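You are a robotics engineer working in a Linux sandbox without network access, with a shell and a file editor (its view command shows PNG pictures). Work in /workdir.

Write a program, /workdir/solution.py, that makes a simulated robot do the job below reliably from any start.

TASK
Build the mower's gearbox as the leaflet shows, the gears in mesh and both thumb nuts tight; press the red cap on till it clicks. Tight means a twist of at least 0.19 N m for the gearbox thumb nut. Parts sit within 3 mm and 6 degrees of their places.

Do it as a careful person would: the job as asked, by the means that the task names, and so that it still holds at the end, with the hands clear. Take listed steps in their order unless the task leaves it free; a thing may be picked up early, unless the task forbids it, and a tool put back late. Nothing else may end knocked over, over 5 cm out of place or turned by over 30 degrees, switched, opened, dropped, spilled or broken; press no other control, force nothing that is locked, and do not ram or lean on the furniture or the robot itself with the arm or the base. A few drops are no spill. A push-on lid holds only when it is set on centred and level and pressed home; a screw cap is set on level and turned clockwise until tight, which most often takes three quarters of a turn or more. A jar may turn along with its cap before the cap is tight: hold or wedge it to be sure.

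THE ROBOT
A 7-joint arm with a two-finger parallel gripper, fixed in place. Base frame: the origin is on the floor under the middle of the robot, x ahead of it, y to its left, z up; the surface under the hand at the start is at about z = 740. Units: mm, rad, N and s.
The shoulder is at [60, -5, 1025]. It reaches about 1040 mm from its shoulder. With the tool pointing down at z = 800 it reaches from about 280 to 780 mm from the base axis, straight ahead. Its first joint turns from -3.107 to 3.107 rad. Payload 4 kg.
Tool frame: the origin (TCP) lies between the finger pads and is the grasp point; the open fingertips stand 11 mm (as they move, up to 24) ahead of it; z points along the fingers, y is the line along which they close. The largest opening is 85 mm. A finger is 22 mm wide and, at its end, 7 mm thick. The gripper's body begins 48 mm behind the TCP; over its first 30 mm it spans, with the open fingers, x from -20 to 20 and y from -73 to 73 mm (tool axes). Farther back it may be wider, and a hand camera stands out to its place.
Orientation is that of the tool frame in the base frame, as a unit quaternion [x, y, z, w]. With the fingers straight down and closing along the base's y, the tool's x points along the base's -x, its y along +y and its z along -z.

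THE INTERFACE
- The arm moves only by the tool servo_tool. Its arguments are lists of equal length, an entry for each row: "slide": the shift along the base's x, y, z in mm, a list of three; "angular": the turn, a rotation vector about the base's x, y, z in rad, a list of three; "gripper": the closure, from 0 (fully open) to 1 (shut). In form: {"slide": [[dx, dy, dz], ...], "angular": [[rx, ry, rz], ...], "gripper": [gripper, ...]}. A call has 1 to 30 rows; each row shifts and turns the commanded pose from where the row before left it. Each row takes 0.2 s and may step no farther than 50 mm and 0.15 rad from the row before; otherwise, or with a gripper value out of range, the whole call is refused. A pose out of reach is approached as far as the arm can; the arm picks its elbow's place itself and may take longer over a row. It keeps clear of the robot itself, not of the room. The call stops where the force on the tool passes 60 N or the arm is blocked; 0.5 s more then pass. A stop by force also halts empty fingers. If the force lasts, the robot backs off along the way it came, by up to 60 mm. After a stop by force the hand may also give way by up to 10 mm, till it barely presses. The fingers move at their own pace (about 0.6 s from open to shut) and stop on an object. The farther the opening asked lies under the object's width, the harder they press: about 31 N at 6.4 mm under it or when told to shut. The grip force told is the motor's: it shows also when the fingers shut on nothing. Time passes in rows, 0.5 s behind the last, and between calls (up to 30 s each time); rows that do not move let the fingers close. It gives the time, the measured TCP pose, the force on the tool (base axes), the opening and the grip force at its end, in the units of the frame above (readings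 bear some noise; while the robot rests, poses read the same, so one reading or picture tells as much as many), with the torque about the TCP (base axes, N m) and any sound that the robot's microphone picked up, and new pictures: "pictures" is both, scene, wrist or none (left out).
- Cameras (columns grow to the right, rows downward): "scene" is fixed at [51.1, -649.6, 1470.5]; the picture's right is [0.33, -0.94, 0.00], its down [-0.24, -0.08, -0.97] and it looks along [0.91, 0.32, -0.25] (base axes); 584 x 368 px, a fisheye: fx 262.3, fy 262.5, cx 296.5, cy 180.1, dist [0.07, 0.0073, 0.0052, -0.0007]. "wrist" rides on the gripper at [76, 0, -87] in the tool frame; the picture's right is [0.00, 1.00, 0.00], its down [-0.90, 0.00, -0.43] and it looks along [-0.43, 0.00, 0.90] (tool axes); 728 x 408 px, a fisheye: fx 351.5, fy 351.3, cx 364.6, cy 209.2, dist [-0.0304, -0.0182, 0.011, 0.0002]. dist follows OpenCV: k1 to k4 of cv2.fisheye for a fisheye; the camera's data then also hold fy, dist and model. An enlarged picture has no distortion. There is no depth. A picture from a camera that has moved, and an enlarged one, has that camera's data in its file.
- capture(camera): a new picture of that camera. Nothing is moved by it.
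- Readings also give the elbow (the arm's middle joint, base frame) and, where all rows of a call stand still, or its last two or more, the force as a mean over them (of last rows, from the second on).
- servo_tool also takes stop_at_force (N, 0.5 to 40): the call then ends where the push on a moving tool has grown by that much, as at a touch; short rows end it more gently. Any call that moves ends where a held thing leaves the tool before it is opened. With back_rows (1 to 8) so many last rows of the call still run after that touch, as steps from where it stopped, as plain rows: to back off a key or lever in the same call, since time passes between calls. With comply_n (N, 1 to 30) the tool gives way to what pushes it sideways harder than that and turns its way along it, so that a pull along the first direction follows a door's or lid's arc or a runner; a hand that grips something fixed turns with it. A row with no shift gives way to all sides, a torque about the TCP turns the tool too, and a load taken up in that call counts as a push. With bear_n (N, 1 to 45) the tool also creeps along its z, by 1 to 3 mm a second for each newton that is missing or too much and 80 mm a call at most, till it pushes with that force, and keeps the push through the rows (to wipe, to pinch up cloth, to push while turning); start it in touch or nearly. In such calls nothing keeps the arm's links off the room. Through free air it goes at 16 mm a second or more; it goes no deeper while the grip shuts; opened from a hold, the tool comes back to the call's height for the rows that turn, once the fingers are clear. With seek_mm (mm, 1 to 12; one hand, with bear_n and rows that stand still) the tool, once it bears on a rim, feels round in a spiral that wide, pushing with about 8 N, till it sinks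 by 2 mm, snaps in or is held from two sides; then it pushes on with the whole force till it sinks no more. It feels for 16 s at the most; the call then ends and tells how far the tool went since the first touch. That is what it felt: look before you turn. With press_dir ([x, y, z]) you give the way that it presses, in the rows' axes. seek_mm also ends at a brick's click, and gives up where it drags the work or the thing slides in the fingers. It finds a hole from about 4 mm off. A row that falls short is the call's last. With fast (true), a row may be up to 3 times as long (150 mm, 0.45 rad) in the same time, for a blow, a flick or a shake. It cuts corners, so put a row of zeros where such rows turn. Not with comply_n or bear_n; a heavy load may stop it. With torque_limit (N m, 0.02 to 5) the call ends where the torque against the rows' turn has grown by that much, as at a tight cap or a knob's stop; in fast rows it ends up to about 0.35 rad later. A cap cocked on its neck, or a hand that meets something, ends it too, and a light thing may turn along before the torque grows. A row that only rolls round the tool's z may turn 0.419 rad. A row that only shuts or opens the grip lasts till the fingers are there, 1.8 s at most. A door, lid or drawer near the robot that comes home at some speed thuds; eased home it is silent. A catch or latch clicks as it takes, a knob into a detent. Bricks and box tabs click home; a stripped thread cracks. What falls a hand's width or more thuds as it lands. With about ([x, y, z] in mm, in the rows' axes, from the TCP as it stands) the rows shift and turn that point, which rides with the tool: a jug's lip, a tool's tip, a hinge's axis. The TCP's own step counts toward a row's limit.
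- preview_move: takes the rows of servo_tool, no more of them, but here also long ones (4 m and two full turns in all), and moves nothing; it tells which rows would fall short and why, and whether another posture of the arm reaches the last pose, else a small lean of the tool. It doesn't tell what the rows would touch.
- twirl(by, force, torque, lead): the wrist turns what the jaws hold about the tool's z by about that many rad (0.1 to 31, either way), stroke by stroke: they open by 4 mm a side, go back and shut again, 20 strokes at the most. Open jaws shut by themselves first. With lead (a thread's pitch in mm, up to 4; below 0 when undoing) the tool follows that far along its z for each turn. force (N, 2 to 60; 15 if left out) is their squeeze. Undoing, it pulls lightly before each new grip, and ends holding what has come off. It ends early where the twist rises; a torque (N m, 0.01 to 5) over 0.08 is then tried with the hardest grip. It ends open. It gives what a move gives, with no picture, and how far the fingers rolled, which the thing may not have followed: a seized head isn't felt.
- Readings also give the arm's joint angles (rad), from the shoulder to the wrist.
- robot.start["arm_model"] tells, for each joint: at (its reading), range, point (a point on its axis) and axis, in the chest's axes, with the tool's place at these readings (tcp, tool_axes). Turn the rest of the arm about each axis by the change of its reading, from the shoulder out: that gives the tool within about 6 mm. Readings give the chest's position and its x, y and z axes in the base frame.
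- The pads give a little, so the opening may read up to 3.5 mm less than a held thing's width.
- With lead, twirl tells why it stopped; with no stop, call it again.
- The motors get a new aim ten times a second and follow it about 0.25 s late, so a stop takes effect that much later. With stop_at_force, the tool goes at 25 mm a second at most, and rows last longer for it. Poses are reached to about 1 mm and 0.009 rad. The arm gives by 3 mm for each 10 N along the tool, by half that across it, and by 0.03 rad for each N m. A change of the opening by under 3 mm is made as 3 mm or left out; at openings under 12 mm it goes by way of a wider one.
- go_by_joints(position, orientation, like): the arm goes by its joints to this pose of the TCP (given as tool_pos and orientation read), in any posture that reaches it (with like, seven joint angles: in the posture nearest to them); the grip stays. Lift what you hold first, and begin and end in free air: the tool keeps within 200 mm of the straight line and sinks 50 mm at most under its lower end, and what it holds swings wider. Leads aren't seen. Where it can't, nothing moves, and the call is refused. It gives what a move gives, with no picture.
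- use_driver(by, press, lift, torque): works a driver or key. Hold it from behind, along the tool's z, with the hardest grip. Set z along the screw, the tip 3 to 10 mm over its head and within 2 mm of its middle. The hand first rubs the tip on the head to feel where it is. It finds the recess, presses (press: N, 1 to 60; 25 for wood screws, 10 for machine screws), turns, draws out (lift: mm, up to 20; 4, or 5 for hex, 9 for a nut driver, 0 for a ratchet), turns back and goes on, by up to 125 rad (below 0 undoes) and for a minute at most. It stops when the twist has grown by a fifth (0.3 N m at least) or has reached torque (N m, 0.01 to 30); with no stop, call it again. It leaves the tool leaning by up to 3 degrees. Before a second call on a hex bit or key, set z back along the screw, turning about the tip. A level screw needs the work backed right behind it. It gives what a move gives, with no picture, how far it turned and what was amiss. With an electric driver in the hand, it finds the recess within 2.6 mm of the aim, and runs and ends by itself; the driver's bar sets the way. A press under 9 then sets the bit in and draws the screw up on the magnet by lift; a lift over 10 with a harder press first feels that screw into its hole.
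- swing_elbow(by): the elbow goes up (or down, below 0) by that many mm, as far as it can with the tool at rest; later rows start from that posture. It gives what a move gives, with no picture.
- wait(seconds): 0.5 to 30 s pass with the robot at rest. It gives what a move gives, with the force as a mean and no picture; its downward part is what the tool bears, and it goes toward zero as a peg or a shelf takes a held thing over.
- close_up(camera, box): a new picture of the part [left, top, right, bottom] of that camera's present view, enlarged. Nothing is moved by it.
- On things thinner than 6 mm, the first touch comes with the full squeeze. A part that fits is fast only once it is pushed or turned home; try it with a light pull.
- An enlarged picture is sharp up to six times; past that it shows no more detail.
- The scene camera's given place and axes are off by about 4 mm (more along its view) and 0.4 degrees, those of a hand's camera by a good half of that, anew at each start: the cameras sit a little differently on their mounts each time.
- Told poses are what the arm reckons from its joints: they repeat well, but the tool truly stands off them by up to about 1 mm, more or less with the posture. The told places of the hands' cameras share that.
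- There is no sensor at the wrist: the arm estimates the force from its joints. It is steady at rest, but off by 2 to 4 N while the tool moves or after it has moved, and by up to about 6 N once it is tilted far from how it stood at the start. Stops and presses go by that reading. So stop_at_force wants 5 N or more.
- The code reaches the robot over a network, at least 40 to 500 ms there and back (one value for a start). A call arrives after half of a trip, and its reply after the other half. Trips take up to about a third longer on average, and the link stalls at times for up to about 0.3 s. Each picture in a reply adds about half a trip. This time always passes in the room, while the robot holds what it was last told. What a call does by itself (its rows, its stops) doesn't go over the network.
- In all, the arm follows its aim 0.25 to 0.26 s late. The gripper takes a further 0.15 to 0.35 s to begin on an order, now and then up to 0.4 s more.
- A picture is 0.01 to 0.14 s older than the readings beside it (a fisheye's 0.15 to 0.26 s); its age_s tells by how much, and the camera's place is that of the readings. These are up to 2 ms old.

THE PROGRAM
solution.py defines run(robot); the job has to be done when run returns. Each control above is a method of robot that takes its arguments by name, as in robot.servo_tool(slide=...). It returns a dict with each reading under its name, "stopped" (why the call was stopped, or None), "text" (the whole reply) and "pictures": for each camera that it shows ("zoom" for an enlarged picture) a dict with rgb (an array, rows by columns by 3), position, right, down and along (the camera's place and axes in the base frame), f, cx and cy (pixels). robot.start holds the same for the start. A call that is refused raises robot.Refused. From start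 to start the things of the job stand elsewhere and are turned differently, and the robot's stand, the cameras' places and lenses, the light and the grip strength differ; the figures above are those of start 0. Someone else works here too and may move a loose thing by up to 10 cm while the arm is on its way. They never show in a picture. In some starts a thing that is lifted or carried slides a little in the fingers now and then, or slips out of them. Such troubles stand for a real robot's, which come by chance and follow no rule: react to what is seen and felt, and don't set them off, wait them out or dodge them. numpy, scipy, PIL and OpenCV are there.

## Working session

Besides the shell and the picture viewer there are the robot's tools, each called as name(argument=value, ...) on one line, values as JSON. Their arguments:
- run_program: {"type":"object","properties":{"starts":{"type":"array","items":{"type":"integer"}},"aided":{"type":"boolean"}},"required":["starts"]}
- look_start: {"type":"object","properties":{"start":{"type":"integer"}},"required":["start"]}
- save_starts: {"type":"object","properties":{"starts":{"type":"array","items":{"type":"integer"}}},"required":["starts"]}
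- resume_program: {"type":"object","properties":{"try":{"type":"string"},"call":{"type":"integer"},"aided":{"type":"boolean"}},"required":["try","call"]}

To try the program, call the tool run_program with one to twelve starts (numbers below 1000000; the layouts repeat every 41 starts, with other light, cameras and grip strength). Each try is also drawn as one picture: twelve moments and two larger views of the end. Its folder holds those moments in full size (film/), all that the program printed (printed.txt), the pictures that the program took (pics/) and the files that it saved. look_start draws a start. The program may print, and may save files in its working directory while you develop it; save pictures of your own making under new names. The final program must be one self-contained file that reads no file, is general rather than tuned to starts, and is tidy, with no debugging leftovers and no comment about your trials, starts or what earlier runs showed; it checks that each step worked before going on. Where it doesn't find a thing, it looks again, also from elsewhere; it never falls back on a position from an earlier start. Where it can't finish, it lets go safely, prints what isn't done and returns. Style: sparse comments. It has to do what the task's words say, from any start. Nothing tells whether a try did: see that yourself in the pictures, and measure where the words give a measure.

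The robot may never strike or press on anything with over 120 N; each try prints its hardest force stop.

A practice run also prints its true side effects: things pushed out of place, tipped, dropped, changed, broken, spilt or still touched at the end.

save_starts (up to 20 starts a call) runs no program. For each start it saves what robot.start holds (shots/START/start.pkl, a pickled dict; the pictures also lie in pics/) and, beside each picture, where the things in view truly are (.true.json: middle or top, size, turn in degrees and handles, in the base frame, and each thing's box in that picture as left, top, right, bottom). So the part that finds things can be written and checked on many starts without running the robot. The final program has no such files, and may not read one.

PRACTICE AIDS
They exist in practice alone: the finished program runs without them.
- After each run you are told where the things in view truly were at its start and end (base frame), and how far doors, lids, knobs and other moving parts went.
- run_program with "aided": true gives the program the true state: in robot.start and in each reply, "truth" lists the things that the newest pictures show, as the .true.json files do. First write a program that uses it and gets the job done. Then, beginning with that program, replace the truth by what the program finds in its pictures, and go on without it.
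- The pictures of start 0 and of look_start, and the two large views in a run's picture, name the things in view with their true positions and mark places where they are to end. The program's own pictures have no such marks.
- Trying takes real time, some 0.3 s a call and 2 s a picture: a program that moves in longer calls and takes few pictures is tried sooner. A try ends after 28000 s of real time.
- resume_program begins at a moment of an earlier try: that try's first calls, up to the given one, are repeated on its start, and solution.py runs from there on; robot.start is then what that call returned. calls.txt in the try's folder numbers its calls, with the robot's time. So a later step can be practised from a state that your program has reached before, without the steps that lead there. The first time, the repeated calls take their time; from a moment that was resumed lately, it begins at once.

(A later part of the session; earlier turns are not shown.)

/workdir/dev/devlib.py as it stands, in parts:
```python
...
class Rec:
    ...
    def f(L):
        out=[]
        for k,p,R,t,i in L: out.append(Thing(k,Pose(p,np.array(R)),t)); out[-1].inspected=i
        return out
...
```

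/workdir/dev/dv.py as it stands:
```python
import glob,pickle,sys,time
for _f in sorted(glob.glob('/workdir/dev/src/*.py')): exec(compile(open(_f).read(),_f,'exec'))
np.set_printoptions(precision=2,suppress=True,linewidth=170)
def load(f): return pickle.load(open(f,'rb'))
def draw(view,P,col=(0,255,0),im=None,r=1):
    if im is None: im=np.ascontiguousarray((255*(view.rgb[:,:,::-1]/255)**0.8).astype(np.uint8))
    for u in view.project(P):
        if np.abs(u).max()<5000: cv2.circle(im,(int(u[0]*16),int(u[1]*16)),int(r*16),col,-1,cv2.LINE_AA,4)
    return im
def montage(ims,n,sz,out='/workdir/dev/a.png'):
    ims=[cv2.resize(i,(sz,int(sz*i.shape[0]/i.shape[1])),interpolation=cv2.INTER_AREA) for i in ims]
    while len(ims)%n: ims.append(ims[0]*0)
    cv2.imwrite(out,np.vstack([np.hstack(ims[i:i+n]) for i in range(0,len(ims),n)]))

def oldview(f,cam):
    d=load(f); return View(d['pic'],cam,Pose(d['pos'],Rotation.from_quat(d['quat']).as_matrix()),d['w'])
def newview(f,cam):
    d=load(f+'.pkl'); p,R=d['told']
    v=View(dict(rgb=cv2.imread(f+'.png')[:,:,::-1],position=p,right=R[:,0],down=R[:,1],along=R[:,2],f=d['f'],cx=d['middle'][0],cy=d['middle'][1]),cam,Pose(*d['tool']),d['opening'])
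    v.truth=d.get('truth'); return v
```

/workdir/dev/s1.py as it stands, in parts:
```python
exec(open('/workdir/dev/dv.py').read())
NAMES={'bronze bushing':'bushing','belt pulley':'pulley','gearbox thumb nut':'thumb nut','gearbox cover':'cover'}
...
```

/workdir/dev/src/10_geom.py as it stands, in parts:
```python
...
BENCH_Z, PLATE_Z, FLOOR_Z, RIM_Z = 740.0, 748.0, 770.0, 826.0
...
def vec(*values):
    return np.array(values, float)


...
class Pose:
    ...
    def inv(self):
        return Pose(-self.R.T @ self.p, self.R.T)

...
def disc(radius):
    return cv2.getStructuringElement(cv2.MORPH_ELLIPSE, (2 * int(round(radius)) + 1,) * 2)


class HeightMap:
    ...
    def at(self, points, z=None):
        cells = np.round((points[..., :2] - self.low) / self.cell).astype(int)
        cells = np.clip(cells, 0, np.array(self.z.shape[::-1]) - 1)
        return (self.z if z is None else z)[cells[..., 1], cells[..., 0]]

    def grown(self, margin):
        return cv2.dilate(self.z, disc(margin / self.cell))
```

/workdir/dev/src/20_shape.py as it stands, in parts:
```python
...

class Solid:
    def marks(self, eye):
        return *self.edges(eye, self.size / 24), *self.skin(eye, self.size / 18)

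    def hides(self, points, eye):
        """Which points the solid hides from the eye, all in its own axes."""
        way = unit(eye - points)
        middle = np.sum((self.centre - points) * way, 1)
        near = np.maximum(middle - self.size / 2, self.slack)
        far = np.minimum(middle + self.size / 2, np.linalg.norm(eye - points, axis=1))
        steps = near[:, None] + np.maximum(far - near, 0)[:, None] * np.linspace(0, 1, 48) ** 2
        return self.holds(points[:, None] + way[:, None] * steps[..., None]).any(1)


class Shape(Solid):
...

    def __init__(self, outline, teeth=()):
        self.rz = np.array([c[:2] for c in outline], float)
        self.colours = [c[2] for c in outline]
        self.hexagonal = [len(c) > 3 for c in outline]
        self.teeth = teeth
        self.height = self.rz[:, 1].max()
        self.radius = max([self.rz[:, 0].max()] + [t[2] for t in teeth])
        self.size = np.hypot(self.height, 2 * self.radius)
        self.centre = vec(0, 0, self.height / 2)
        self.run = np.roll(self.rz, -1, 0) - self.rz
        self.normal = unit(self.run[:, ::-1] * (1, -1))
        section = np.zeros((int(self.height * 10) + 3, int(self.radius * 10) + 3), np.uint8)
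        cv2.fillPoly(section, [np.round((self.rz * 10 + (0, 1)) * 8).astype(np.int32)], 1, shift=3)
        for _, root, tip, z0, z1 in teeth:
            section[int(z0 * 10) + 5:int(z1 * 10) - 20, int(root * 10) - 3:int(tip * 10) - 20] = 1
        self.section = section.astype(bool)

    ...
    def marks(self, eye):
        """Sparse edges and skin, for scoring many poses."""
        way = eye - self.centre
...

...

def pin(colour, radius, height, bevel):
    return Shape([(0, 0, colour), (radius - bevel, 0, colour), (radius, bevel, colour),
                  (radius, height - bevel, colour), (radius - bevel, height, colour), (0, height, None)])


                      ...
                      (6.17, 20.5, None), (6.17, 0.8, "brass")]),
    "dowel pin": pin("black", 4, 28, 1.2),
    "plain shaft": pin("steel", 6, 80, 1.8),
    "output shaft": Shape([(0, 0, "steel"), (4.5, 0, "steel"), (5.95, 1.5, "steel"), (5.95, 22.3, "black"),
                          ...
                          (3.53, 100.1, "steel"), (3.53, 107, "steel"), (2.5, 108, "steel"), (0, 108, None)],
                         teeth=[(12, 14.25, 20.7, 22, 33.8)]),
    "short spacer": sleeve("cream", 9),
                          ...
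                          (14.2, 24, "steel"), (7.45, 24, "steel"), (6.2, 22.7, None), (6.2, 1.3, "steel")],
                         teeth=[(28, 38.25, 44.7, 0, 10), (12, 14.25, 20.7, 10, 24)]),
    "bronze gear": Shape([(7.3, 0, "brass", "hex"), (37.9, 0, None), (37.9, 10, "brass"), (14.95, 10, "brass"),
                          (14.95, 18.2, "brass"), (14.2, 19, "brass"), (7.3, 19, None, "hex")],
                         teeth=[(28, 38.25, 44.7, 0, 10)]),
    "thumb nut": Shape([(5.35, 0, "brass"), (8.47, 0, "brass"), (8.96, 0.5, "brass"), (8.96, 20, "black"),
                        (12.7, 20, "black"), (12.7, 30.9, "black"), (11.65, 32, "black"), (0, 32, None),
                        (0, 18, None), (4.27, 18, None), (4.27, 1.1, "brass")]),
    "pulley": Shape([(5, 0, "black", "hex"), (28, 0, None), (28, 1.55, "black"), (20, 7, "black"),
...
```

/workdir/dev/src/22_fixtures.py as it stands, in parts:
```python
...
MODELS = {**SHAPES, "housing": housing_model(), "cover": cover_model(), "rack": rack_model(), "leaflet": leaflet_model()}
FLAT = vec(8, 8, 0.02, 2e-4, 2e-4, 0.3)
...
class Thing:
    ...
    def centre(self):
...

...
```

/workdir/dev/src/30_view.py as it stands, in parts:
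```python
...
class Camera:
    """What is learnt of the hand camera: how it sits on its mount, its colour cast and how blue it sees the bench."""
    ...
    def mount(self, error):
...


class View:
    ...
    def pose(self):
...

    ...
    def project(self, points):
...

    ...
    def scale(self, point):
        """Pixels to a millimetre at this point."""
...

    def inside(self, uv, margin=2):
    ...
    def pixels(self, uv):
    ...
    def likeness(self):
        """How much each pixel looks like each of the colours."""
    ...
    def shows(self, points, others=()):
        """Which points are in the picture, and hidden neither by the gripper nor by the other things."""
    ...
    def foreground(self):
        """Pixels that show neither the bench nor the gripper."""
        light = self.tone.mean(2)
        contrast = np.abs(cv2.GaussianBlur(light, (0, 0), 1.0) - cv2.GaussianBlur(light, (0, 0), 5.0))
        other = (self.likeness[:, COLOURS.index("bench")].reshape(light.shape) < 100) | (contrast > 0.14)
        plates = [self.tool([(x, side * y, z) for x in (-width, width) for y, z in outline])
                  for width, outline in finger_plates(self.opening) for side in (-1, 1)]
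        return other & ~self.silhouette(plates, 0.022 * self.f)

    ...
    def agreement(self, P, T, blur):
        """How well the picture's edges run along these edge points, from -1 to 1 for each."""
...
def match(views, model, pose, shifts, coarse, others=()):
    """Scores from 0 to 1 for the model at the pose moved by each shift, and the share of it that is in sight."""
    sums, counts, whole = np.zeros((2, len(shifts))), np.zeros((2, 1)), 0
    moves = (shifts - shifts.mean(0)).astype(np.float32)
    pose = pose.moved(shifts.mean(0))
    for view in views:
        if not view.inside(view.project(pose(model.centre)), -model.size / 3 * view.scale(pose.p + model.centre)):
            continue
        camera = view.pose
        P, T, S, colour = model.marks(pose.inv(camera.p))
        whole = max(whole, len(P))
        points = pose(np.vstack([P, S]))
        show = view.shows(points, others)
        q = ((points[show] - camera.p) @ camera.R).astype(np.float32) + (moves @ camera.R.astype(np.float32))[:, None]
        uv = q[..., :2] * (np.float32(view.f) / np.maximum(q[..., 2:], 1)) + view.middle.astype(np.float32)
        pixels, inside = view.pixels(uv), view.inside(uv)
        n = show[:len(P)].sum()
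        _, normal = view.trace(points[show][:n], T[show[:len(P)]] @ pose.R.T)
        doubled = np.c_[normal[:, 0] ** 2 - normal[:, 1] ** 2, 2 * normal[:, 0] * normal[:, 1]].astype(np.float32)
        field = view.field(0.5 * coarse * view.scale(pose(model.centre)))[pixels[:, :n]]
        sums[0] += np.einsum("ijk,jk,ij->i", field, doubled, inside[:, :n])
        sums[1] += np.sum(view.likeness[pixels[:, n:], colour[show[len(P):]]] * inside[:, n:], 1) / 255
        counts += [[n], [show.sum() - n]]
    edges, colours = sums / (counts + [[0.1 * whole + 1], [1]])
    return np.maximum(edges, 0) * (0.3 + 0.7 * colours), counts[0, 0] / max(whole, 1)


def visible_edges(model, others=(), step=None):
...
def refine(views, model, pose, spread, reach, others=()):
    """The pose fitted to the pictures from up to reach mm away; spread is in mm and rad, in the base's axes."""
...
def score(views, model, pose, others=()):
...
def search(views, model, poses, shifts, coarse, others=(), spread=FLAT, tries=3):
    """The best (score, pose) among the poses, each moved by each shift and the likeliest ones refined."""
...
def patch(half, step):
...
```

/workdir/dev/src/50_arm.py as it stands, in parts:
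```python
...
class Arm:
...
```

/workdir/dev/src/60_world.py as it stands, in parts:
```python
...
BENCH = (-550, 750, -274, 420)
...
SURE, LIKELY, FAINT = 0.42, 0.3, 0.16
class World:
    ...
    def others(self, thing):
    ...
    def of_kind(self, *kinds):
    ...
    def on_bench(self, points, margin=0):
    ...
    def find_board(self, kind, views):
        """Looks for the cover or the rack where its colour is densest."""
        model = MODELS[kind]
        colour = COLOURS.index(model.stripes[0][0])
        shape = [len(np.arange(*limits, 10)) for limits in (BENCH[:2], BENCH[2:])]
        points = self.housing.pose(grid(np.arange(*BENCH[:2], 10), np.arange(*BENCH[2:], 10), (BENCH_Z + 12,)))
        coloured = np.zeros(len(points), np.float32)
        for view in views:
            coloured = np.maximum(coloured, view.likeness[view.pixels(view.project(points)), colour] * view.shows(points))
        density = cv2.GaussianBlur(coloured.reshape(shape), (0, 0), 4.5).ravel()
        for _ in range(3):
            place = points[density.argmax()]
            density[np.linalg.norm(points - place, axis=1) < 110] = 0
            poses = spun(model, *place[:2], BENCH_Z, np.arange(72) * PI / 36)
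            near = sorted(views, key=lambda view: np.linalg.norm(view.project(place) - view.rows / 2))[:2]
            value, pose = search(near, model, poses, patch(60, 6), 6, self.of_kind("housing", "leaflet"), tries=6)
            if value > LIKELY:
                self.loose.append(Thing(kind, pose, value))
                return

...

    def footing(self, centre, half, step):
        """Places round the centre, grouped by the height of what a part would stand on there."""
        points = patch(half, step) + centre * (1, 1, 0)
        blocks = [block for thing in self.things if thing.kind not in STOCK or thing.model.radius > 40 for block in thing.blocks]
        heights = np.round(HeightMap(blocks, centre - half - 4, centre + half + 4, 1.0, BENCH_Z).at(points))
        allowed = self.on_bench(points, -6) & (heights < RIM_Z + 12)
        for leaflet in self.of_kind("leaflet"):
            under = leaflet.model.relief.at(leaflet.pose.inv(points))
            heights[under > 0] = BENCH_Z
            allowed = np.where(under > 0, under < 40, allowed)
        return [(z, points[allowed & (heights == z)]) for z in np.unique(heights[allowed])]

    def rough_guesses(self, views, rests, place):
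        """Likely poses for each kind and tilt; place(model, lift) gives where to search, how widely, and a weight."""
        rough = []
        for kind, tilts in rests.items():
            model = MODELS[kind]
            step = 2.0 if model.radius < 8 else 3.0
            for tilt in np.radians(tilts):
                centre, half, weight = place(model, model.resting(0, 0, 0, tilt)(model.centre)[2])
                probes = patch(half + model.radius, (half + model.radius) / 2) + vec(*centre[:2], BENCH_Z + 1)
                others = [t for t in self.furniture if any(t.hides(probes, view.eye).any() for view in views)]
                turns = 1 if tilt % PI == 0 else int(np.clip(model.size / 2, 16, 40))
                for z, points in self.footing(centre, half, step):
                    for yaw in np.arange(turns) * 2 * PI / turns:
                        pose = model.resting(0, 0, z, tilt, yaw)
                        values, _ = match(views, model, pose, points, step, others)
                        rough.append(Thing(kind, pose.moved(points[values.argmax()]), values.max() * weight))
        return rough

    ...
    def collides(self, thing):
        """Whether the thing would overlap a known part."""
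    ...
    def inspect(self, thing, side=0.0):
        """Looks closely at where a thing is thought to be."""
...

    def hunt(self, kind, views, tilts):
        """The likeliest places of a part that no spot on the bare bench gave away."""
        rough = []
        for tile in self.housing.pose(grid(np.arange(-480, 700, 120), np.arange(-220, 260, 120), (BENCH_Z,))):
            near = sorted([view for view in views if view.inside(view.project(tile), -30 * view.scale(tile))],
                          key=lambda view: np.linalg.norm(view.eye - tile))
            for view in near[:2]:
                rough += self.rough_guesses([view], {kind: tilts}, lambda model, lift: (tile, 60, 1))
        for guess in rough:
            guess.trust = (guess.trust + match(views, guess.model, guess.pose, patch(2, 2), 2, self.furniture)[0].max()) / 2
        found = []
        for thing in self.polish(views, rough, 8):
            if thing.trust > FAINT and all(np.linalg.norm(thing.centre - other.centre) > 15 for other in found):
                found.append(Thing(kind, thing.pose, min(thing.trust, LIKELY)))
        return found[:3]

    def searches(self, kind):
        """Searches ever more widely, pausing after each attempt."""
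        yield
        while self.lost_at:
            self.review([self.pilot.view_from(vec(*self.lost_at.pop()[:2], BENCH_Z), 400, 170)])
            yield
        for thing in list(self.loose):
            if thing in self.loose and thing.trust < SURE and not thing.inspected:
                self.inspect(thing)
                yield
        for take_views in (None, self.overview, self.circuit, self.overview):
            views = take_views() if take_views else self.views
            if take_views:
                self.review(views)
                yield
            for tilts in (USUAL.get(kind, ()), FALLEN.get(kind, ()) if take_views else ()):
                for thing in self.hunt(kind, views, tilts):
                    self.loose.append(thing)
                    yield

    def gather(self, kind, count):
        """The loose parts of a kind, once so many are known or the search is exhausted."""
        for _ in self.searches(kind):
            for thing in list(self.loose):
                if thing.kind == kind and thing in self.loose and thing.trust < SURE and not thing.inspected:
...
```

```bash
cd /workdir; for s in 14 12; do echo == $s; grep -v '^  #' runs/013_start$s/log.txt | grep -v '^> \|^< gather \[<' | cut -c1-220 | head -70; done; echo; grep -v '^  #' runs/013_start6/log.txt | grep  'inspect\|hunt' | cut -c1-220; grep '^  #' runs/013_start24/log.txt | head -8 | cut -c1-330
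```

```text
== 14
< overview [v004 v005 v006 v007 v008 v009] 30s
< inspect v019 <plain shaft [401.7 -29.5 788. ] tilt 0 trust 0.36> true [401.7 -28.9 788. ] tilt 0 z [748.0, 828.0] yaw -1 8s
< inspect v020 <input shaft [ 521.4 -184.2  755.6] tilt 103 trust 0.17> true [ 520.5 -184.4  755. ] tilt 103 z [715.0, 795.0] yaw 9 4s
< hunt [<dowel pin [-47.   16.6 762. ] tilt 0 trust 0.23> <dowel pin [-230.6  128.8  778. ] tilt 0 trust 0.21> <dowel pin [-218.4  108.2  764. ] tilt 0 trust 0.20>] 3s
< inspect v021 <dowel pin [-43.8  12.1 762. ] tilt 0 trust 0.30> true [ 486.6 -256.5  754. ] tilt 0 z [740.0, 768.0] yaw 286 4s
< inspect v022 <dowel pin [-230.  129.  778.] tilt 0 trust 0.20> true [ 486.6 -256.5  754. ] tilt 0 z [740.0, 768.0] yaw 286 2s
< inspect v023 <dowel pin [-216.7  112.7  764. ] tilt 0 trust 0.00> true [ 486.6 -256.5  754. ] tilt 0 z [740.0, 768.0] yaw 286 2s
< hunt [] 0s
< overview [v024 v025 v026 v027 v028 v029] 20s
< hunt [<dowel pin [ 43.4 -65.8 840. ] tilt 0 trust 0.30> <dowel pin [242.4 -18.1 762. ] tilt 0 trust 0.30> <dowel pin [108.5  70.2 762. ] tilt 0 trust 0.30>] 2s
< inspect v034 <dowel pin [ 43.4 -65.8 840. ] tilt 0 trust 0.00> true [ 486.6 -256.5  754. ] tilt 0 z [740.0, 768.0] yaw 286 5s
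< inspect v035 <dowel pin [241.2 -11.4 762. ] tilt 0 trust 0.18> true [ 533.3 -170.2  754. ] tilt 1 z [740.0, 768.0] yaw 83 3s
< inspect v036 <dowel pin [109.1  70.  762. ] tilt 0 trust 0.24> true [ 533.3 -170.2  754. ] tilt 1 z [740.0, 768.0] yaw 83 3s
< hunt [<dowel pin [155.6  60.5 752. ] tilt 90 trust 0.27> <dowel pin [125.4  60.3 752. ] tilt 90 trust 0.27> <dowel pin [-241.  103.  754.] tilt 90 trust 0.25>] 32s
< inspect v037 <dowel pin [155.4  60.7 752. ] tilt 90 trust 0.14> true [ 533.3 -170.2  754. ] tilt 1 z [740.0, 768.0] yaw 83 7s
< inspect v038 <dowel pin [130.4  60.6 752. ] tilt 90 trust 0.17> true [ 533.3 -170.2  754. ] tilt 1 z [740.0, 768.0] yaw 83 3s
< inspect v039 <dowel pin [-235.1  103.1  754. ] tilt 90 trust 0.13> true [ 486.6 -256.5  754. ] tilt 0 z [740.0, 768.0] yaw 286 3s
< circuit [v040 v041 v042 v043 v044 v045] 19s
< hunt [<dowel pin [358.7  -0.2 754. ] tilt 0 trust 0.30> <dowel pin [ 249.  -178.3  759. ] tilt 0 trust 0.28> <dowel pin [-43.7  17.9 762. ] tilt 0 trust 0.26>] 2s
< inspect v049 <dowel pin [358.7  -0.2 754. ] tilt 0 trust 0.00> true [ 533.3 -170.2  754. ] tilt 1 z [740.0, 768.0] yaw 83 3s
< inspect v050 <dowel pin [ 249.5 -169.3  759. ] tilt 0 trust 0.17> true [ 486.6 -256.5  754. ] tilt 0 z [740.0, 768.0] yaw 286 2s
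< inspect v051 <dowel pin [-44.3  24.8 762. ] tilt 0 trust 0.23> true [ 486.6 -256.5  754. ] tilt 0 z [740.0, 768.0] yaw 286 3s
< hunt [<dowel pin [372.4 132.4 744. ] tilt 90 trust 0.30> <dowel pin [ 17.6 -62.3 752. ] tilt 90 trust 0.30> <dowel pin [257.7  11.9 752. ] tilt 90 trust 0.17>] 13s
< inspect v052 <dowel pin [372.4 132.4 744. ] tilt 90 trust 0.00> true [ 533.3 -170.2  754. ] tilt 1 z [740.0, 768.0] yaw 83 4s
< inspect v053 <dowel pin [ 14.2 -60.5 752. ] tilt 90 trust 0.26> true [ 486.6 -256.5  754. ] tilt 0 z [740.0, 768.0] yaw 286 3s
< inspect v054 <dowel pin [257.7   9.  752. ] tilt 90 trust 0.18> true [ 533.3 -170.2  754. ] tilt 1 z [740.0, 768.0] yaw 83 2s
< overview [v055 v056 v057 v058 v059 v060] 18s
< hunt [<dowel pin [ 44.1 -65.7 840. ] tilt 0 trust 0.30> <dowel pin [242.4 -17.9 762. ] tilt 0 trust 0.28> <dowel pin [-217.6  108.1  764. ] tilt 0 trust 0.27>] 2s
< inspect v065 <dowel pin [ 44.1 -65.7 840. ] tilt 0 trust 0.00> true [ 486.6 -256.5  754. ] tilt 0 z [740.0, 768.0] yaw 286 4s
< inspect v066 <dowel pin [241.9 -11.5 762. ] tilt 0 trust 0.19> true [ 533.3 -170.2  754. ] tilt 1 z [740.0, 768.0] yaw 83 2s
< inspect v067 <dowel pin [-218.4  111.8  764. ] tilt 0 trust 0.15> true [ 486.6 -256.5  754. ] tilt 0 z [740.0, 768.0] yaw 286 2s
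< hunt [<dowel pin [-239.5  102.6  754. ] tilt 90 trust 0.30> <dowel pin [-126.5  188.1  744. ] tilt 90 trust 0.28> <dowel pin [-222.2  105.6  754. ] tilt 90 trust 0.21>] 28s
< inspect v068 <dowel pin [-235.2  103.8  754. ] tilt 90 trust 0.10> true [ 486.6 -256.5  754. ] tilt 0 z [740.0, 768.0] yaw 286 6s
< inspect v069 <dowel pin [-127.5  188.   744. ] tilt 90 trust 0.30> true [ 533.3 -170.2  754. ] tilt 1 z [740.0, 768.0] yaw 83 2s
< inspect v070 <dowel pin [-227.9  105.5  754. ] tilt 90 trust 0.14> true [ 486.6 -256.5  754. ] tilt 0 z [740.0, 768.0] yaw 286 2s
< inspect v071 <input shaft [ 519.6 -184.6  755.6] tilt 102 trust 0.32> true [ 520.5 -184.4  755. ] tilt 103 z [715.0, 795.0] yaw 9 3s
STATE stock call 242
<cover [  97.6 -180.3  752. ] tilt 0 trust 0.75>
<rack [445. -52. 752.] tilt 0 trust 0.86>
<plain shaft [358.6 -28.3 788. ] tilt 0 trust 0.43>
<plain shaft [401.5 -29.2 788. ] tilt 0 trust 0.38>
<double gear [-326.6  -13.   752. ] tilt 0 trust 0.60>
<bronze gear [ 343.9 -181.8  749.5] tilt 0 trust 0.59>
<double gear [-240.   143.4  752. ] tilt 0 trust 0.44>
<pulley [ 459.  -197.   748.9] tilt 0 trust 0.64>
<long spacer [-35.3 117.4 751. ] tilt 0 trust 0.86>
<thumb nut [-202.1  -64.2  751.6] tilt 80 trust 0.64>
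<thumb nut [-142.8 -111.   751.6] tilt 81 trust 0.51>
<bushing [137.4 133.7 751. ] tilt 0 trust 0.79>
<bushing [-100. -176.  751.] tilt 0 trust 0.81>
<short spacer [-387.6 -126.6  744.5] tilt 0 trust 0.77>
<short spacer [-101.6  -55.   744.5] tilt 0 trust 0.77>
<red cap [309.6 -30.3 746. ] tilt 0 trust 0.43>
<long spacer [-162.6 -223.9  751. ] tilt 0 trust 0.82>
<output shaft [361.6  97.7 780. ] tilt 0 trust 0.56>
<dowel pin [ 486.  -257.5  754. ] tilt 0 trust 0.68>
<short spacer [ 522.5 -142.7  750.9] tilt 89 trust 0.36>
<input shaft [ 519.6 -184.6  755.6] tilt 102 trust 0.32>
== 12
< overview [v004 v005 v006 v007 v008 v009] 33s
< inspect v019 <plain shaft [315.5 -40.5 788. ] tilt 0 trust 0.47> true [313.9 -40.3 788. ] tilt 0 z [748.0, 828.0] yaw 22 5s
< hunt [<dowel pin [-259.8 -148.7  778. ] tilt 0 trust 0.30> <dowel pin [-257.3 -124.7  764. ] tilt 0 trust 0.22> <dowel pin [-273.2 -125.6  764. ] tilt 0 trust 0.22>] 3s
< inspect v020 <dowel pin [-261.2 -144.1  778. ] tilt 0 trust 0.26> true [  39.7 -272.4  754. ] tilt 0 z [740.0, 768.0] yaw 52 3s
< inspect v021 <dowel pin [-249.4 -124.   764. ] tilt 0 trust 0.30> true [  39.7 -272.4  754. ] tilt 0 z [740.0, 768.0] yaw 52 2s
< inspect v022 <dowel pin [-273.9 -123.9  764. ] tilt 0 trust 0.12> true [  39.7 -272.4  754. ] tilt 0 z [740.0, 768.0] yaw 52 2s
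< hunt [] 0s
< overview [v023 v024 v025 v026 v027 v028] 21s
< hunt [<dowel pin [ 43.6 -66.  840. ] tilt 0 trust 0.30> <dowel pin [-260.7 -149.4  778. ] tilt 0 trust 0.30> <dowel pin [-306.9  109.   778. ] tilt 0 trust 0.27>] 2s
< inspect v033 <dowel pin [ 43.6 -66.  840. ] tilt 0 trust 0.00> true [135.  -73.7 762. ] tilt 0 z [748.0, 776.0] yaw 197 3s
< inspect v034 <dowel pin [-262.4 -145.5  778. ] tilt 0 trust 0.29> true [  39.7 -272.4  754. ] tilt 0 z [740.0, 768.0] yaw 52 3s
< inspect v035 <dowel pin [-307.5  118.2  778. ] tilt 0 trust 0.10> true [135.  -73.7 762. ] tilt 0 z [748.0, 776.0] yaw 197 3s
< hunt [<dowel pin [204.2  63.3 752. ] tilt 90 trust 0.30> <dowel pin [-304.5  119.3  768. ] tilt 90 trust 0.28> <dowel pin [-264.1 -158.7  768. ] tilt 90 trust 0.23>] 30s
< inspect v036 <dowel pin [204.2  63.3 752. ] tilt 90 trust 0.30> true [135.  -73.7 762. ] tilt 0 z [748.0, 776.0] yaw 197 8s
< inspect v037 <dowel pin [-306.   119.7  768. ] tilt 90 trust 0.31> true [135.  -73.7 762. ] tilt 0 z [748.0, 776.0] yaw 197 3s
< inspect v038 <plain shaft [355.3 -24.5 788. ] tilt 0 trust 0.41> true [353.4 -24.7 788. ] tilt 0 z [748.0, 828.0] yaw 22 3s
STATE stock call 132
<cover [  99.8 -170.   752. ] tilt 0 trust 0.76>
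<rack [404.4 -28.7 752. ] tilt 0 trust 0.75>
<plain shaft [315.3 -40.3 788. ] tilt 0 trust 0.41>
<plain shaft [355.3 -24.5 788. ] tilt 0 trust 0.41>
<double gear [-264.4 -166.3  752. ] tilt 0 trust 0.59>
<bronze gear [640.4 -73.8 749.5] tilt 0 trust 0.70>
<double gear [-303.   111.6  752. ] tilt 0 trust 0.57>
<pulley [262.8 131.5 748.9] tilt 0 trust 0.80>
<input shaft [351.1 184.7 794. ] tilt 0 trust 0.56>
<thumb nut [-162.8 -248.2  751.7] tilt 80 trust 0.51>
<bushing [-62.5  85.1 751. ] tilt 0 trust 0.77>
<thumb nut [-226.5  -57.9  751.4] tilt 79 trust 0.60>
<bushing [196.4  89.9 751. ] tilt 0 trust 0.72>
<long spacer [-291.6  -69.8  751. ] tilt 0 trust 0.86>
<short spacer [-335.8  -44.5  744.5] tilt 0 trust 0.74>
<short spacer [-173.2  -15.   744.5] tilt 0 trust 0.83>
<long spacer [ 63.3  85.1 751. ] tilt 0 trust 0.84>
<red cap [ 381.5 -229.2  746. ] tilt 0 trust 0.72>
<output shaft [ 339.3 -165.3  780. ] tilt 0 trust 0.76>
<dowel pin [204.2  63.3 752. ] tilt 90 trust 0.30>
<dowel pin [-306.   119.7  768. ] tilt 90 trust 0.31>

> inspect <plain shaft [322.4 -12.  788. ] tilt 0 trust 0.28>
< inspect v017 <plain shaft [322.9 -11.8 788. ] tilt 0 trust 0.45> true [324.2 -11.6 788. ] tilt 0 z [748.0, 828.0] yaw -2 6s
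> hunt dowel pin [v002 v003 v004 v005 v006 v007] [0]
< hunt [<dowel pin [-307.3 -134.9  764. ] tilt 0 trust 0.30>] 4s
> inspect <dowel pin [-307.3 -134.9  764. ] tilt 0 trust 0.30>
< inspect v018 <dowel pin [-301.5 -131.4  764. ] tilt 0 trust 0.36> true [129.3 -60.8 762. ] tilt 0 z [748.0, 776.0] yaw 59 3s
  #1 t6 26 rows [68.2 44.1 92.4] [-22.6 -13.4 178.3] g0.00  -> [ 568.     0.5 1152.7] F [0.4, -0.6, 0.6] T [0.09, 0.16, -0.13] w 85.1 0.1 joints allow a turn about the tool's z of: [3.142, -3.84]
  #2 t7 4 rows [-0.  -0.4  0.2] [ 0.  -0.1  0. ] g0.00  -> [ 567.9    0.4 1152.6] F [0.4, 0.2, 0.6] T [-0.02, 0.16, -0.17] w 85.1 0.1 mean force: [0.36, 0.23, 0.55] | joints allow a turn about the tool's z of: [3.142, -3.84]
  #3 look v000 [620.   0. 826.]
  #4 t13 15 rows [-139.3 -189.8    0.3] [ 0.5  0.  23.9] g0.00  -> [ 427.9 -190.2 1154.2] F [0.1, -0.7, 1.8] T [-0.05, 0.17, 0.04] w 85.1 0.1 joints allow a turn about the tool's z of: [4.189, -1.92]
  #5 t14 4 rows [ 0.7  0.8 -1.3] [0.  0.3 0.1] g0.00  -> [ 429.1 -189.3 1152.6] F [0.4, -0.1, 1.7] T [-0.07, 0.18, -0.03] w 85.1 0.0 mean force: [0.39, -0.11, 1.41] | joints allow a turn about the tool's z of: [4.189, -1.92]
  #6 look v001 [ 476. -168.  826.]
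  #7 t18 13 rows [-87.1 480.2 -15.7] [ 0.  -0.1 72.9] g0.00  -> [-358.2 -134.1 1136.2] F [0.6, 0.9, 0.6] T [-0.19, 0.16, 0.06] w 85.1 0.1 joints allow a turn about the tool's z of: [4.014, -2.094]
  #8 t19 swing_elbow {'by': 150} -> [-358.2 -134.1 1136.4] F [0.4, 1.3, 0.7] T [-0.21, 0.17, 0.05] w 85.1 0.0 out of reach, approached as far as the arm can: row 1
```

```bash
cd /workdir; cat >> dev/dv.py <<'E'
NAMES={'bronze bushing':'bushing','belt pulley':'pulley','gearbox thumb nut':'thumb nut','gearbox cover':'cover'}
class FakeArm:
    def __init__(s): s.camera=Camera()
def world_of(s):
    arm=Arm.__new__(Arm); arm.shoulder=np.array(s['shoulder']); arm.camera=Camera(); arm.camera.mount(np.array(s['error'])); arm.camera.cast=np.array(s['cast'],np.float32); arm.camera.bench=s['bench']
    w=World(arm); f=lambda L:[Thing(k,Pose(p,np.array(R)),t) for k,p,R,t,i in L]
    w.fixed=f(s['fixed']); w.loose=f(s['loose']); w.housing=w.fixed[0]; return w
def views_of(run,w,ids):
    V=[]
    for i in ids: V.append(newview('%s/v%03d'%(run,i),w.arm.camera)); V[-1].name=i
    return V
def crop(v,c,half,im=None,size=240):
    u=v.project(c).astype(int); h=int(half*v.scale(c)); im=draw(v,c[:0].reshape(0,3)) if im is None else im
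    im=cv2.copyMakeBorder(im,h+400,h+400,h+400,h+400,0); return cv2.resize(im[u[1]+400:u[1]+400+2*h,u[0]+400:u[0]+400+2*h],(size,size),interpolation=cv2.INTER_CUBIC)
def overlay(v,thing,others=(),col=(0,255,0),im=None,r=.6):
    P,T=visible_edges(thing.model,others)(v,thing.pose); return draw(v,thing.pose(P),col,im,r)
E
cat > dev/s3.py <<'E'
exec(open('/workdir/dev/dv.py').read())
M=MODELS['dowel pin']; ims=[]
for s,loc,n in ((6,(129.3,-60.8,748),19),(12,(135,-73.7,748),39),(12,(39.7,-272.4,740),39),(14,(533.3,-170.2,740),72)):
    run='runs/013_start%d'%s; w=world_of(load(run+'/state_stock.pkl')); V=views_of(run,w,range(2,n)); p=Pose(w.housing.pose(loc)); out=[]
    for v in V:
        val,share=score([v],M,p,w.furniture)
        if share>0.3:
            q=refine([v],M,p,FLAT,3,w.furniture); out.append('%d:%.2f/%.2f/%.2f(%.1f)'%(v.name,val,match([v],M,p,patch(2,2),2,w.furniture)[0].max(),score([v],M,q,w.furniture)[0],share))
            if len(out)<4: ims.append(crop(v,p(M.centre),25))
    print(s,loc,*out)
montage(ims,6,240)
E
python dev/s3.py
```

```text
6 (129.3, -60.8, 748) 4:0.30/0.37/0.28(1.0) 5:0.47/0.49/0.64(0.8) 15:0.11/0.27/0.20(0.5)
12 (135, -73.7, 748) 2:0.11/0.14/0.07(0.5) 3:0.19/0.43/0.43(1.0) 6:0.00/0.20/0.05(1.0) 7:0.43/0.53/0.58(1.0) 14:0.10/0.13/0.11(0.4) 17:0.08/0.39/0.52(1.0) 18:0.11/0.13/0.18(0.4) 25:0.00/0.16/0.15(1.0) 26:0.41/0.51/0.57(1.0) 33:0.14/0.21/0.14(0.6)
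12 (39.7, -272.4, 740) 2:0.47/0.60/0.62(1.0) 5:0.22/0.63/0.64(1.0) 6:0.15/0.41/0.46(1.0) 24:0.43/0.60/0.63(1.0) 25:0.21/0.40/0.47(1.0)
14 (533.3, -170.2, 740) 7:0.10/0.30/0.20(1.0) 8:0.13/0.20/0.13(1.0) 20:0.18/0.19/0.21(1.0) 27:0.14/0.34/0.24(1.0) 28:0.24/0.24/0.22(1.0) 58:0.14/0.32/0.21(1.0) 59:0.14/0.22/0.16(1.0) 71:0.16/0.23/0.12(1.0)
```

View /workdir/dev/a.png

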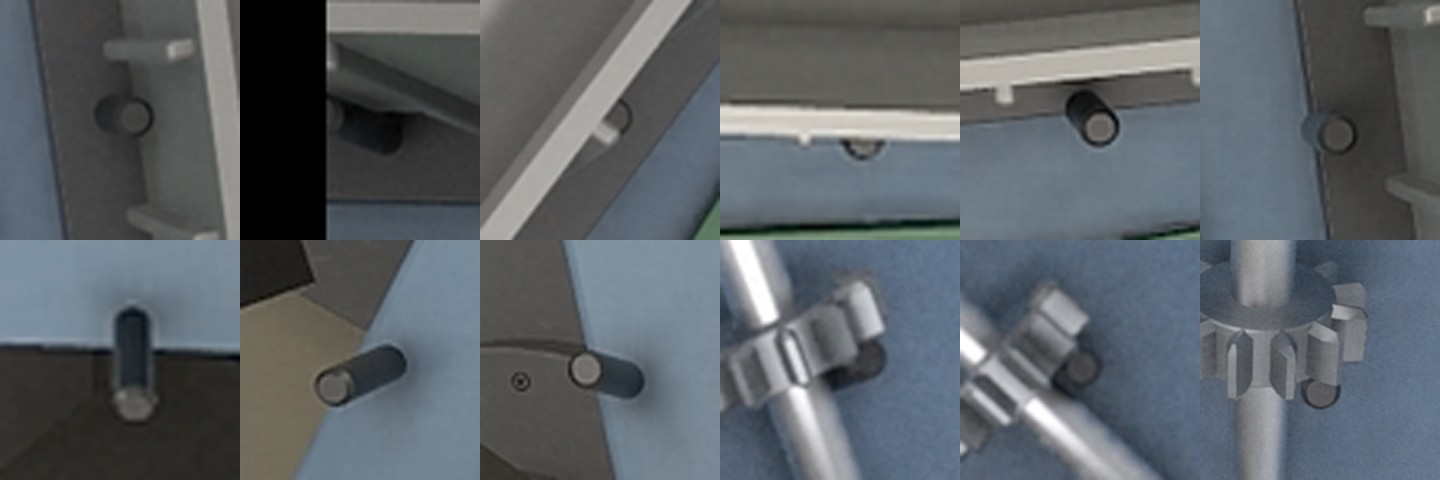

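```bash
cd /workdir; cat > dev/s4.py <<'E'
exec(open('/workdir/dev/dv.py').read())
ims=[]
for s,i,kind in ((14,19,'plain shaft'),(14,20,'input shaft'),(14,71,'input shaft'),(12,19,'plain shaft'),(14,67,'double gear'),(14,70,'double gear')):
    run='runs/013_start%d'%s; w=world_of(load(run+'/state_stock.pkl')); v=views_of(run,w,[i])[0]
    th=min(w.of_kind(kind),key=lambda t:np.linalg.norm(v.project(t.centre)-364)); o=w.others(th)
    val,th.pose=search([v],th.model,[th.pose],patch(6,2),2,o,th.freedom)
    P,T,S,col=th.model.marks(th.pose.inv(v.eye)); P=th.pose(P); T=T@th.pose.R.T; sh=v.shows(P,o); S=th.pose(S); ss=v.shows(S,o)
    ag=v.agreement(P[sh],T[sh],0.4*v.scale(th.centre))
    print(s,i,kind,'%.2f'%val,'edge %.2f'%ag.mean(),'share %.2f'%sh.mean(),'col %.2f'%(v.likeness[v.pixels(v.project(S[ss])),col[ss]].mean()/255))
    im=draw(v,P[sh][ag>0.4],r=1.5); im=draw(v,P[sh][ag<=0.4],(0,0,255),im,r=1.5); ims.append(crop(v,th.centre,62,im,480))
montage(ims,3,480)
E
python dev/s4.py
```

```text
14 19 plain shaft 0.36 edge 0.62 share 0.81 col 0.52
14 20 input shaft 0.35 edge 0.50 share 1.00 col 0.69
14 71 input shaft 0.32 edge 0.48 share 1.00 col 0.66
12 19 plain shaft 0.47 edge 0.83 share 0.81 col 0.51
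14 67 double gear 0.49 edge 0.55 share 1.00 col 1.00
14 70 double gear 0.42 edge 0.48 share 0.92 col 1.00
```

View /workdir/dev/a.png

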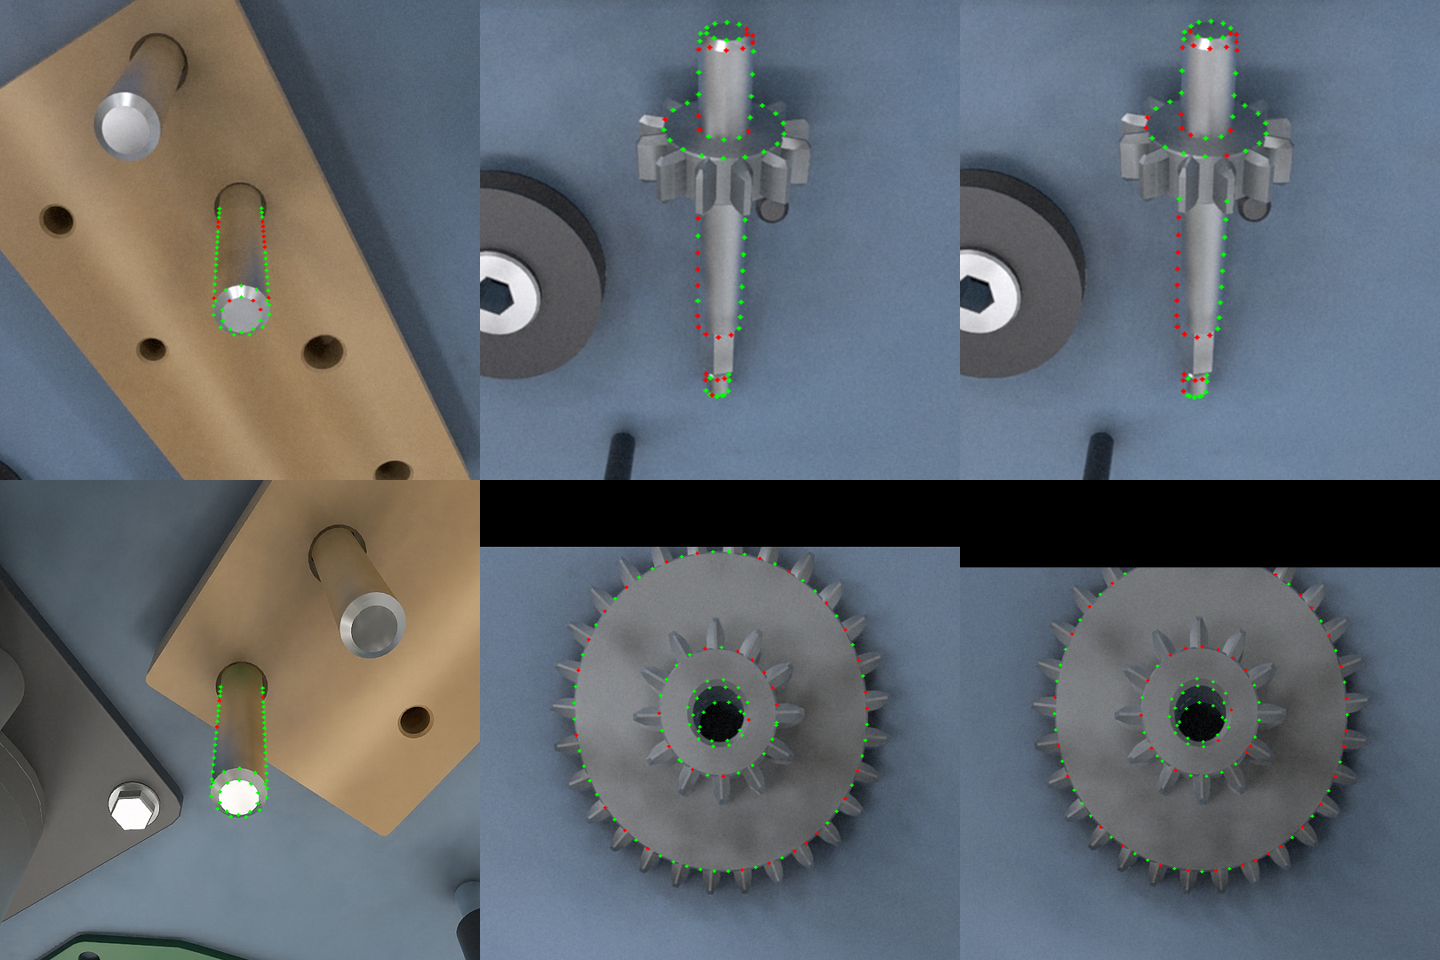

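```bash
cd /workdir; python - <<'E'
p='dev/src/20_shape.py'; s=open(p).read()
s=s.replace('''class Solid:
    def marks''','''class Solid:
    clarity = 1.0  # how much of its outline shows in a good picture; polish and teeth lower it

    def marks''')
s=s.replace('''    def __init__(self, outline, teeth=()):
''','''    def __init__(self, outline, teeth=(), clarity=1.0):
        self.clarity = clarity
''')
s=s.replace('''def pin(colour, radius, height, bevel):''','''def pin(colour, radius, height, bevel, clarity):''')
s=s.replace('''(radius - bevel, height, colour), (0, height, None)])''','''(radius - bevel, height, colour), (0, height, None)], (), clarity)''')
s=s.replace('pin("black", 4, 28, 1.2)','pin("black", 4, 28, 1.2, 1.0)').replace('pin("steel", 6, 80, 1.8)','pin("steel", 6, 80, 1.8, 0.72)')
s=s.replace("teeth=[(12, 14.25, 20.7, 22, 33.8)]),","teeth=[(12, 14.25, 20.7, 22, 33.8)], clarity=0.7),")
s=s.replace("(12, 14.25, 20.7, 10, 24)]),","(12, 14.25, 20.7, 10, 24)], clarity=0.78),")
s=s.replace("teeth=[(28, 38.25, 44.7, 0, 10)]),","teeth=[(28, 38.25, 44.7, 0, 10)], clarity=0.85),")
s=s.replace('''(0, 18, None), (4.27, 18, None), (4.27, 1.1, "brass")]),''','''(0, 18, None), (4.27, 18, None), (4.27, 1.1, "brass")], clarity=0.85),''')
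open(p,'w').write(s)
p='dev/src/30_view.py'; s=open(p).read()
s=s.replace("return np.maximum(edges, 0) * (0.3 + 0.7 * colours), counts","return np.maximum(edges, 0) * (0.3 + 0.7 * colours) / model.clarity, counts")
open(p,'w').write(s)
p='dev/src/60_world.py'; s=open(p).read()
a=s.index("    def hunt"); b=s.index("    def searches")
s=s[:a]+'''    def hunt(self, kind, views, tilts):
        """The likeliest places of a part on or beside other things and along the bench's edge, where no spot shows."""
        tiles = patch(1100, 36) + vec(*self.housing.centre[:2], BENCH_Z)
        tiles = tiles[self.on_bench(tiles, -25)]
        clutter = HeightMap([block for thing in self.things if thing.kind != "leaflet" for block in thing.blocks],
                            tiles.min(0), tiles.max(0), 4.0, BENCH_Z)
        edge = self.housing.pose.inv(tiles)[:, 1] < BENCH[2] + 35
        rough = []
        for tile in tiles[edge | (clutter.at(tiles, clutter.grown(22)) > BENCH_Z)]:
            near = [view for view in views if view.inside(view.project(tile))]
            for view in sorted(near, key=lambda view: np.linalg.norm(view.eye - tile))[:3]:
                rough += self.rough_guesses([view], {kind: tilts}, lambda model, lift: (tile, 18, 1))
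        found = []
        for guess in sorted(rough, key=lambda thing: -thing.trust)[:60]:
            if not self.collides(guess) and all(np.linalg.norm(guess.centre - other.centre) > 10 for other in found):
                near = [view for view in views if score([view], guess.model, guess.pose, self.furniture)[1] > 0.5]
                values = [search([view], guess.model, [guess.pose], patch(4, 1), 1.5, self.furniture)[0] for view in near]
                guess.trust = np.mean(sorted(values + [0, FAINT])[-2:])
                found.append(guess)
        return [thing for thing in sorted(found, key=lambda thing: -thing.trust)[:3] if thing.trust > LIKELY]

'''+s[b:]
s=s.replace('''                for thing in self.hunt(kind, views, tilts):
                    self.loose.append(thing)
                    yield
''','''                for thing in self.hunt(kind, views, tilts):
                    self.loose.append(thing)
                    self.inspect(thing)
                    if thing in self.loose and thing.trust < SURE:
                        self.loose.remove(thing)
                    self.lost_at.clear()
                    yield
''')
s=s.replace('''        for side in''','''        for side in''')
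open(p,'w').write(s)
E
cat > dev/s3.py <<'E'
exec(open('/workdir/dev/dv.py').read())
for s in map(int,sys.argv[1:]):
    run='runs/013_start%d'%s; w=world_of(load(run+'/state_stock.pkl')); n0=4 if s in (12,14) else 2; V=views_of(run,w,range(n0,n0+15))
    w.loose=[t for t in w.loose if t.trust>0.4 or t.kind.endswith('shaft')]
    t=time.time(); print(s,[(w.housing.pose.inv(t.centre).round(),round(t.trust,2)) for t in w.hunt('dowel pin',V,(0,))],time.time()-t)
E
python dev/s3.py 6 14 & python dev/s3.py 12 24; wait
```

```text
6 [(array([-308., -134.,  764.]), np.float64(0.48)), (array([-322., -136.,  764.]), np.float64(0.47)), (array([-208.,  -16.,  764.]), np.float64(0.44))] 4.93644118309021
14 [(array([-300.,  -44.,  764.]), np.float64(0.48)), (array([-218.,  109.,  764.]), np.float64(0.46)), (array([-290.,  -37.,  764.]), np.float64(0.45))] 5.025129556655884
12 [(array([  42., -273.,  754.]), np.float64(0.55)), (array([-261., -149.,  778.]), np.float64(0.45)), (array([-43.,   4., 840.]), np.float64(0.43))] 5.301180601119995
24 [(array([ 436., -252.,  754.]), np.float64(0.52)), (array([-286.,   93.,  764.]), np.float64(0.48)), (array([-270.,  -46.,  764.]), np.float64(0.43))] 4.891932487487793
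```

```bash
cd /workdir; cat > dev/s3.py <<'E'
exec(open('/workdir/dev/dv.py').read())
s=int(sys.argv[1]); loc={6:(129.3,-60.8,748),12:(135,-73.7,748)}[s]
run='runs/013_start%d'%s; w=world_of(load(run+'/state_stock.pkl')); n0=4 if s in (12,14) else 2; V=views_of(run,w,range(n0,n0+15))
w.loose=[t for t in w.loose if t.trust>0.4 or t.kind.endswith('shaft')]
c=w.housing.pose(loc)
tiles = patch(1100, 36) + vec(*w.housing.centre[:2], BENCH_Z); tile=tiles[np.argmin(np.abs(tiles-c)[:,:2].max(1))]
print(w.housing.pose.inv(tile))
for v in V:
    if v.inside(v.project(tile)):
        print(v.name,'%.0f'%np.linalg.norm(v.eye-tile),[(w.housing.pose.inv(t.pose.p).round(),round(float(t.trust),2)) for t in w.rough_guesses([v],{'dowel pin':(0,)},lambda m,l:(tile,18,1))])
E
python dev/s3.py 6;  python dev/s3.py 12
```

```text
[136.07 -71.96 740.  ]
4 507 [(array([154., -84., 740.]), 0.03), (array([154., -90., 745.]), 0.0), (array([128., -62., 748.]), 0.42), (array([148., -58., 820.]), 0.0), (array([154., -56., 826.]), 0.0)]
5 550 [(array([142., -88., 740.]), 0.08), (array([150., -90., 745.]), 0.05), (array([142., -64., 748.]), 0.4), (array([148., -58., 820.]), 0.0), (array([154., -56., 826.]), 0.0)]
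9 550 [(array([142., -76., 740.]), 0.0), (array([154., -90., 745.]), 0.0), (array([154., -74., 748.]), 0.0), (array([148., -58., 820.]), 0.0), (array([118., -54., 826.]), 0.07)]
12 310 [(array([148., -78., 740.]), 0.08), (array([154., -90., 745.]), 0.0), (array([154., -74., 748.]), 0.0), (array([148., -58., 820.]), 0.0), (array([140., -54., 826.]), 0.11)]
13 415 [(array([126., -78., 740.]), 0.03), (array([154., -90., 745.]), 0.0), (array([154., -74., 748.]), 0.0), (array([148., -58., 820.]), 0.0), (array([154., -56., 826.]), 0.0)]
14 327 [(array([148., -90., 740.]), 0.0), (array([154., -90., 745.]), 0.0), (array([154., -74., 748.]), 0.0), (array([148., -58., 820.]), 0.0), (array([118., -56., 826.]), 0.01)]
15 396 [(array([122., -88., 740.]), 0.05), (array([154., -90., 745.]), 0.04), (array([130., -62., 748.]), 0.24), (array([148., -58., 820.]), 0.18), (array([138., -54., 826.]), 0.18)]
16 281 [(array([146., -88., 740.]), 0.01), (array([154., -90., 745.]), 0.0), (array([154., -74., 748.]), 0.0), (array([146., -58., 820.]), 0.01), (array([148., -56., 826.]), 0.06)]
[125.51 -76.35 740.  ]
6 502 [(array([120., -96., 740.]), 0.01), (array([120., -62., 748.]), 0.23), (array([130., -55., 826.]), 0.0)]
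7 553 [(array([133., -75., 740.]), 0.19), (array([135., -72., 748.]), 0.53), (array([130., -55., 826.]), 0.0)]
11 549 [(array([151., -76., 740.]), 0.0), (array([148., -74., 748.]), 0.0), (array([130., -55., 826.]), 0.0)]
14 303 [(array([141., -78., 740.]), 0.14), (array([148., -74., 748.]), 0.0), (array([121., -55., 826.]), 0.1)]
15 411 [(array([113., -86., 740.]), 0.01), (array([148., -74., 748.]), 0.0), (array([130., -55., 826.]), 0.0)]
16 325 [(array([151., -76., 740.]), 0.0), (array([148., -74., 748.]), 0.0), (array([130., -55., 826.]), 0.0)]
17 387 [(array([138., -75., 740.]), 0.19), (array([133., -69., 748.]), 0.42), (array([124., -52., 826.]), 0.18)]
18 282 [(array([134., -79., 740.]), 0.05), (array([148., -74., 748.]), 0.0), (array([124., -52., 826.]), 0.09)]
```

```bash
cd /workdir; python - <<'E'
p='dev/src/60_world.py'; s=open(p).read()
a=s.index("    def footing"); b=s.index("    def rough_guesses")
s=s[:a]+'''    def footing(self, centre, half, step):
        """Places round the centre, grouped by the height of what a part would stand on there."""
        points = patch(half, step) + centre * (1, 1, 0)
        ground = HeightMap([block for thing in self.fixed + self.of_kind("cover", "rack") for block in thing.blocks],
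                           centre - half - 6, centre + half + 6, 1.0, BENCH_Z)
        heights, beside = np.round(ground.at(points)), np.round(ground.at(points, ground.grown(2)))
        lined = np.round(ground.at(points, cv2.erode(ground.z, disc(3))))
        allowed = (beside == heights) & ((lined == heights) | (heights < FLOOR_Z)) & (heights < RIM_Z + 6)
        for leaflet in self.of_kind("leaflet"):
            under = leaflet.model.relief.at(leaflet.pose.inv(points))
            heights[under > 0] = BENCH_Z
            allowed = np.where(under > 0, under < 40, allowed)
        allowed &= self.on_bench(points, -6)
        return [(z, points[allowed & (heights == z)]) for z in np.unique(heights[allowed])]

'''+s[b:]
s=s.replace('''            near = [view for view in views if view.inside(view.project(tile))]
            for view in sorted(near, key=lambda view: np.linalg.norm(view.eye - tile))[:3]:
                rough += self.rough_guesses([view], {kind: tilts}, lambda model, lift: (tile, 18, 1))
''','''            for view in views:
                if view.inside(view.project(tile)):
                    rough += self.rough_guesses([view], {kind: tilts}, lambda model, lift: (tile, 18, 1))
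''')
s=s.replace('''                near = [view for view in views if score([view], guess.model, guess.pose, self.furniture)[1] > 0.5]
                values = [search([view], guess.model, [guess.pose], patch(4, 1), 1.5, self.furniture)[0] for view in near]
''','''                near = [view for view in views if score([view], guess.model, guess.pose, self.things)[1] > 0.5]
                values = [search([view], guess.model, [guess.pose], patch(3, 1), 1.5, self.things)[0] for view in near]
''')
s=s.replace("lined = np.round(ground.at(points, cv2.erode(ground.z, disc(3))))","around = np.round(ground.at(points, cv2.erode(ground.z, disc(3))))").replace("(lined == heights)","(around == heights)")
open(p,'w').write(s)
E
cat > dev/s3.py <<'E'
exec(open('/workdir/dev/dv.py').read())
for s in map(int,sys.argv[1:]):
    run='runs/013_start%d'%s; w=world_of(load(run+'/state_stock.pkl')); n0=4 if s in (12,14) else 2; V=views_of(run,w,range(n0,n0+15))
    w.loose=[t for t in w.loose if t.trust>0.4 or t.kind.endswith('shaft')]
    t=time.time(); print(s,[(w.housing.pose.inv(t.centre).round(),round(float(t.trust),2)) for t in w.hunt('dowel pin',V,(0,))],time.time()-t)
E
python dev/s3.py 6 14 & python dev/s3.py 12 24; wait
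```

```text
6 [(array([128., -62., 762.]), 0.52), (array([ -2.,  -8., 784.]), 0.38), (array([  68., -216.,  759.]), 0.32)] 6.9929704666137695
14 [(array([ 42., -61., 840.]), 0.46), (array([ -3.,  -7., 784.]), 0.39), (array([257., -72., 762.]), 0.34)] 6.088956356048584
12 [(array([  42., -273.,  754.]), 0.55), (array([135., -72., 762.]), 0.55), (array([260., -72., 762.]), 0.34)] 7.022071838378906
24 [(array([ -4.,  -6., 784.]), 0.4), (array([ 436., -252.,  754.]), 0.35), (array([ 58.,  -4., 784.]), 0.35)] 6.520676612854004
```

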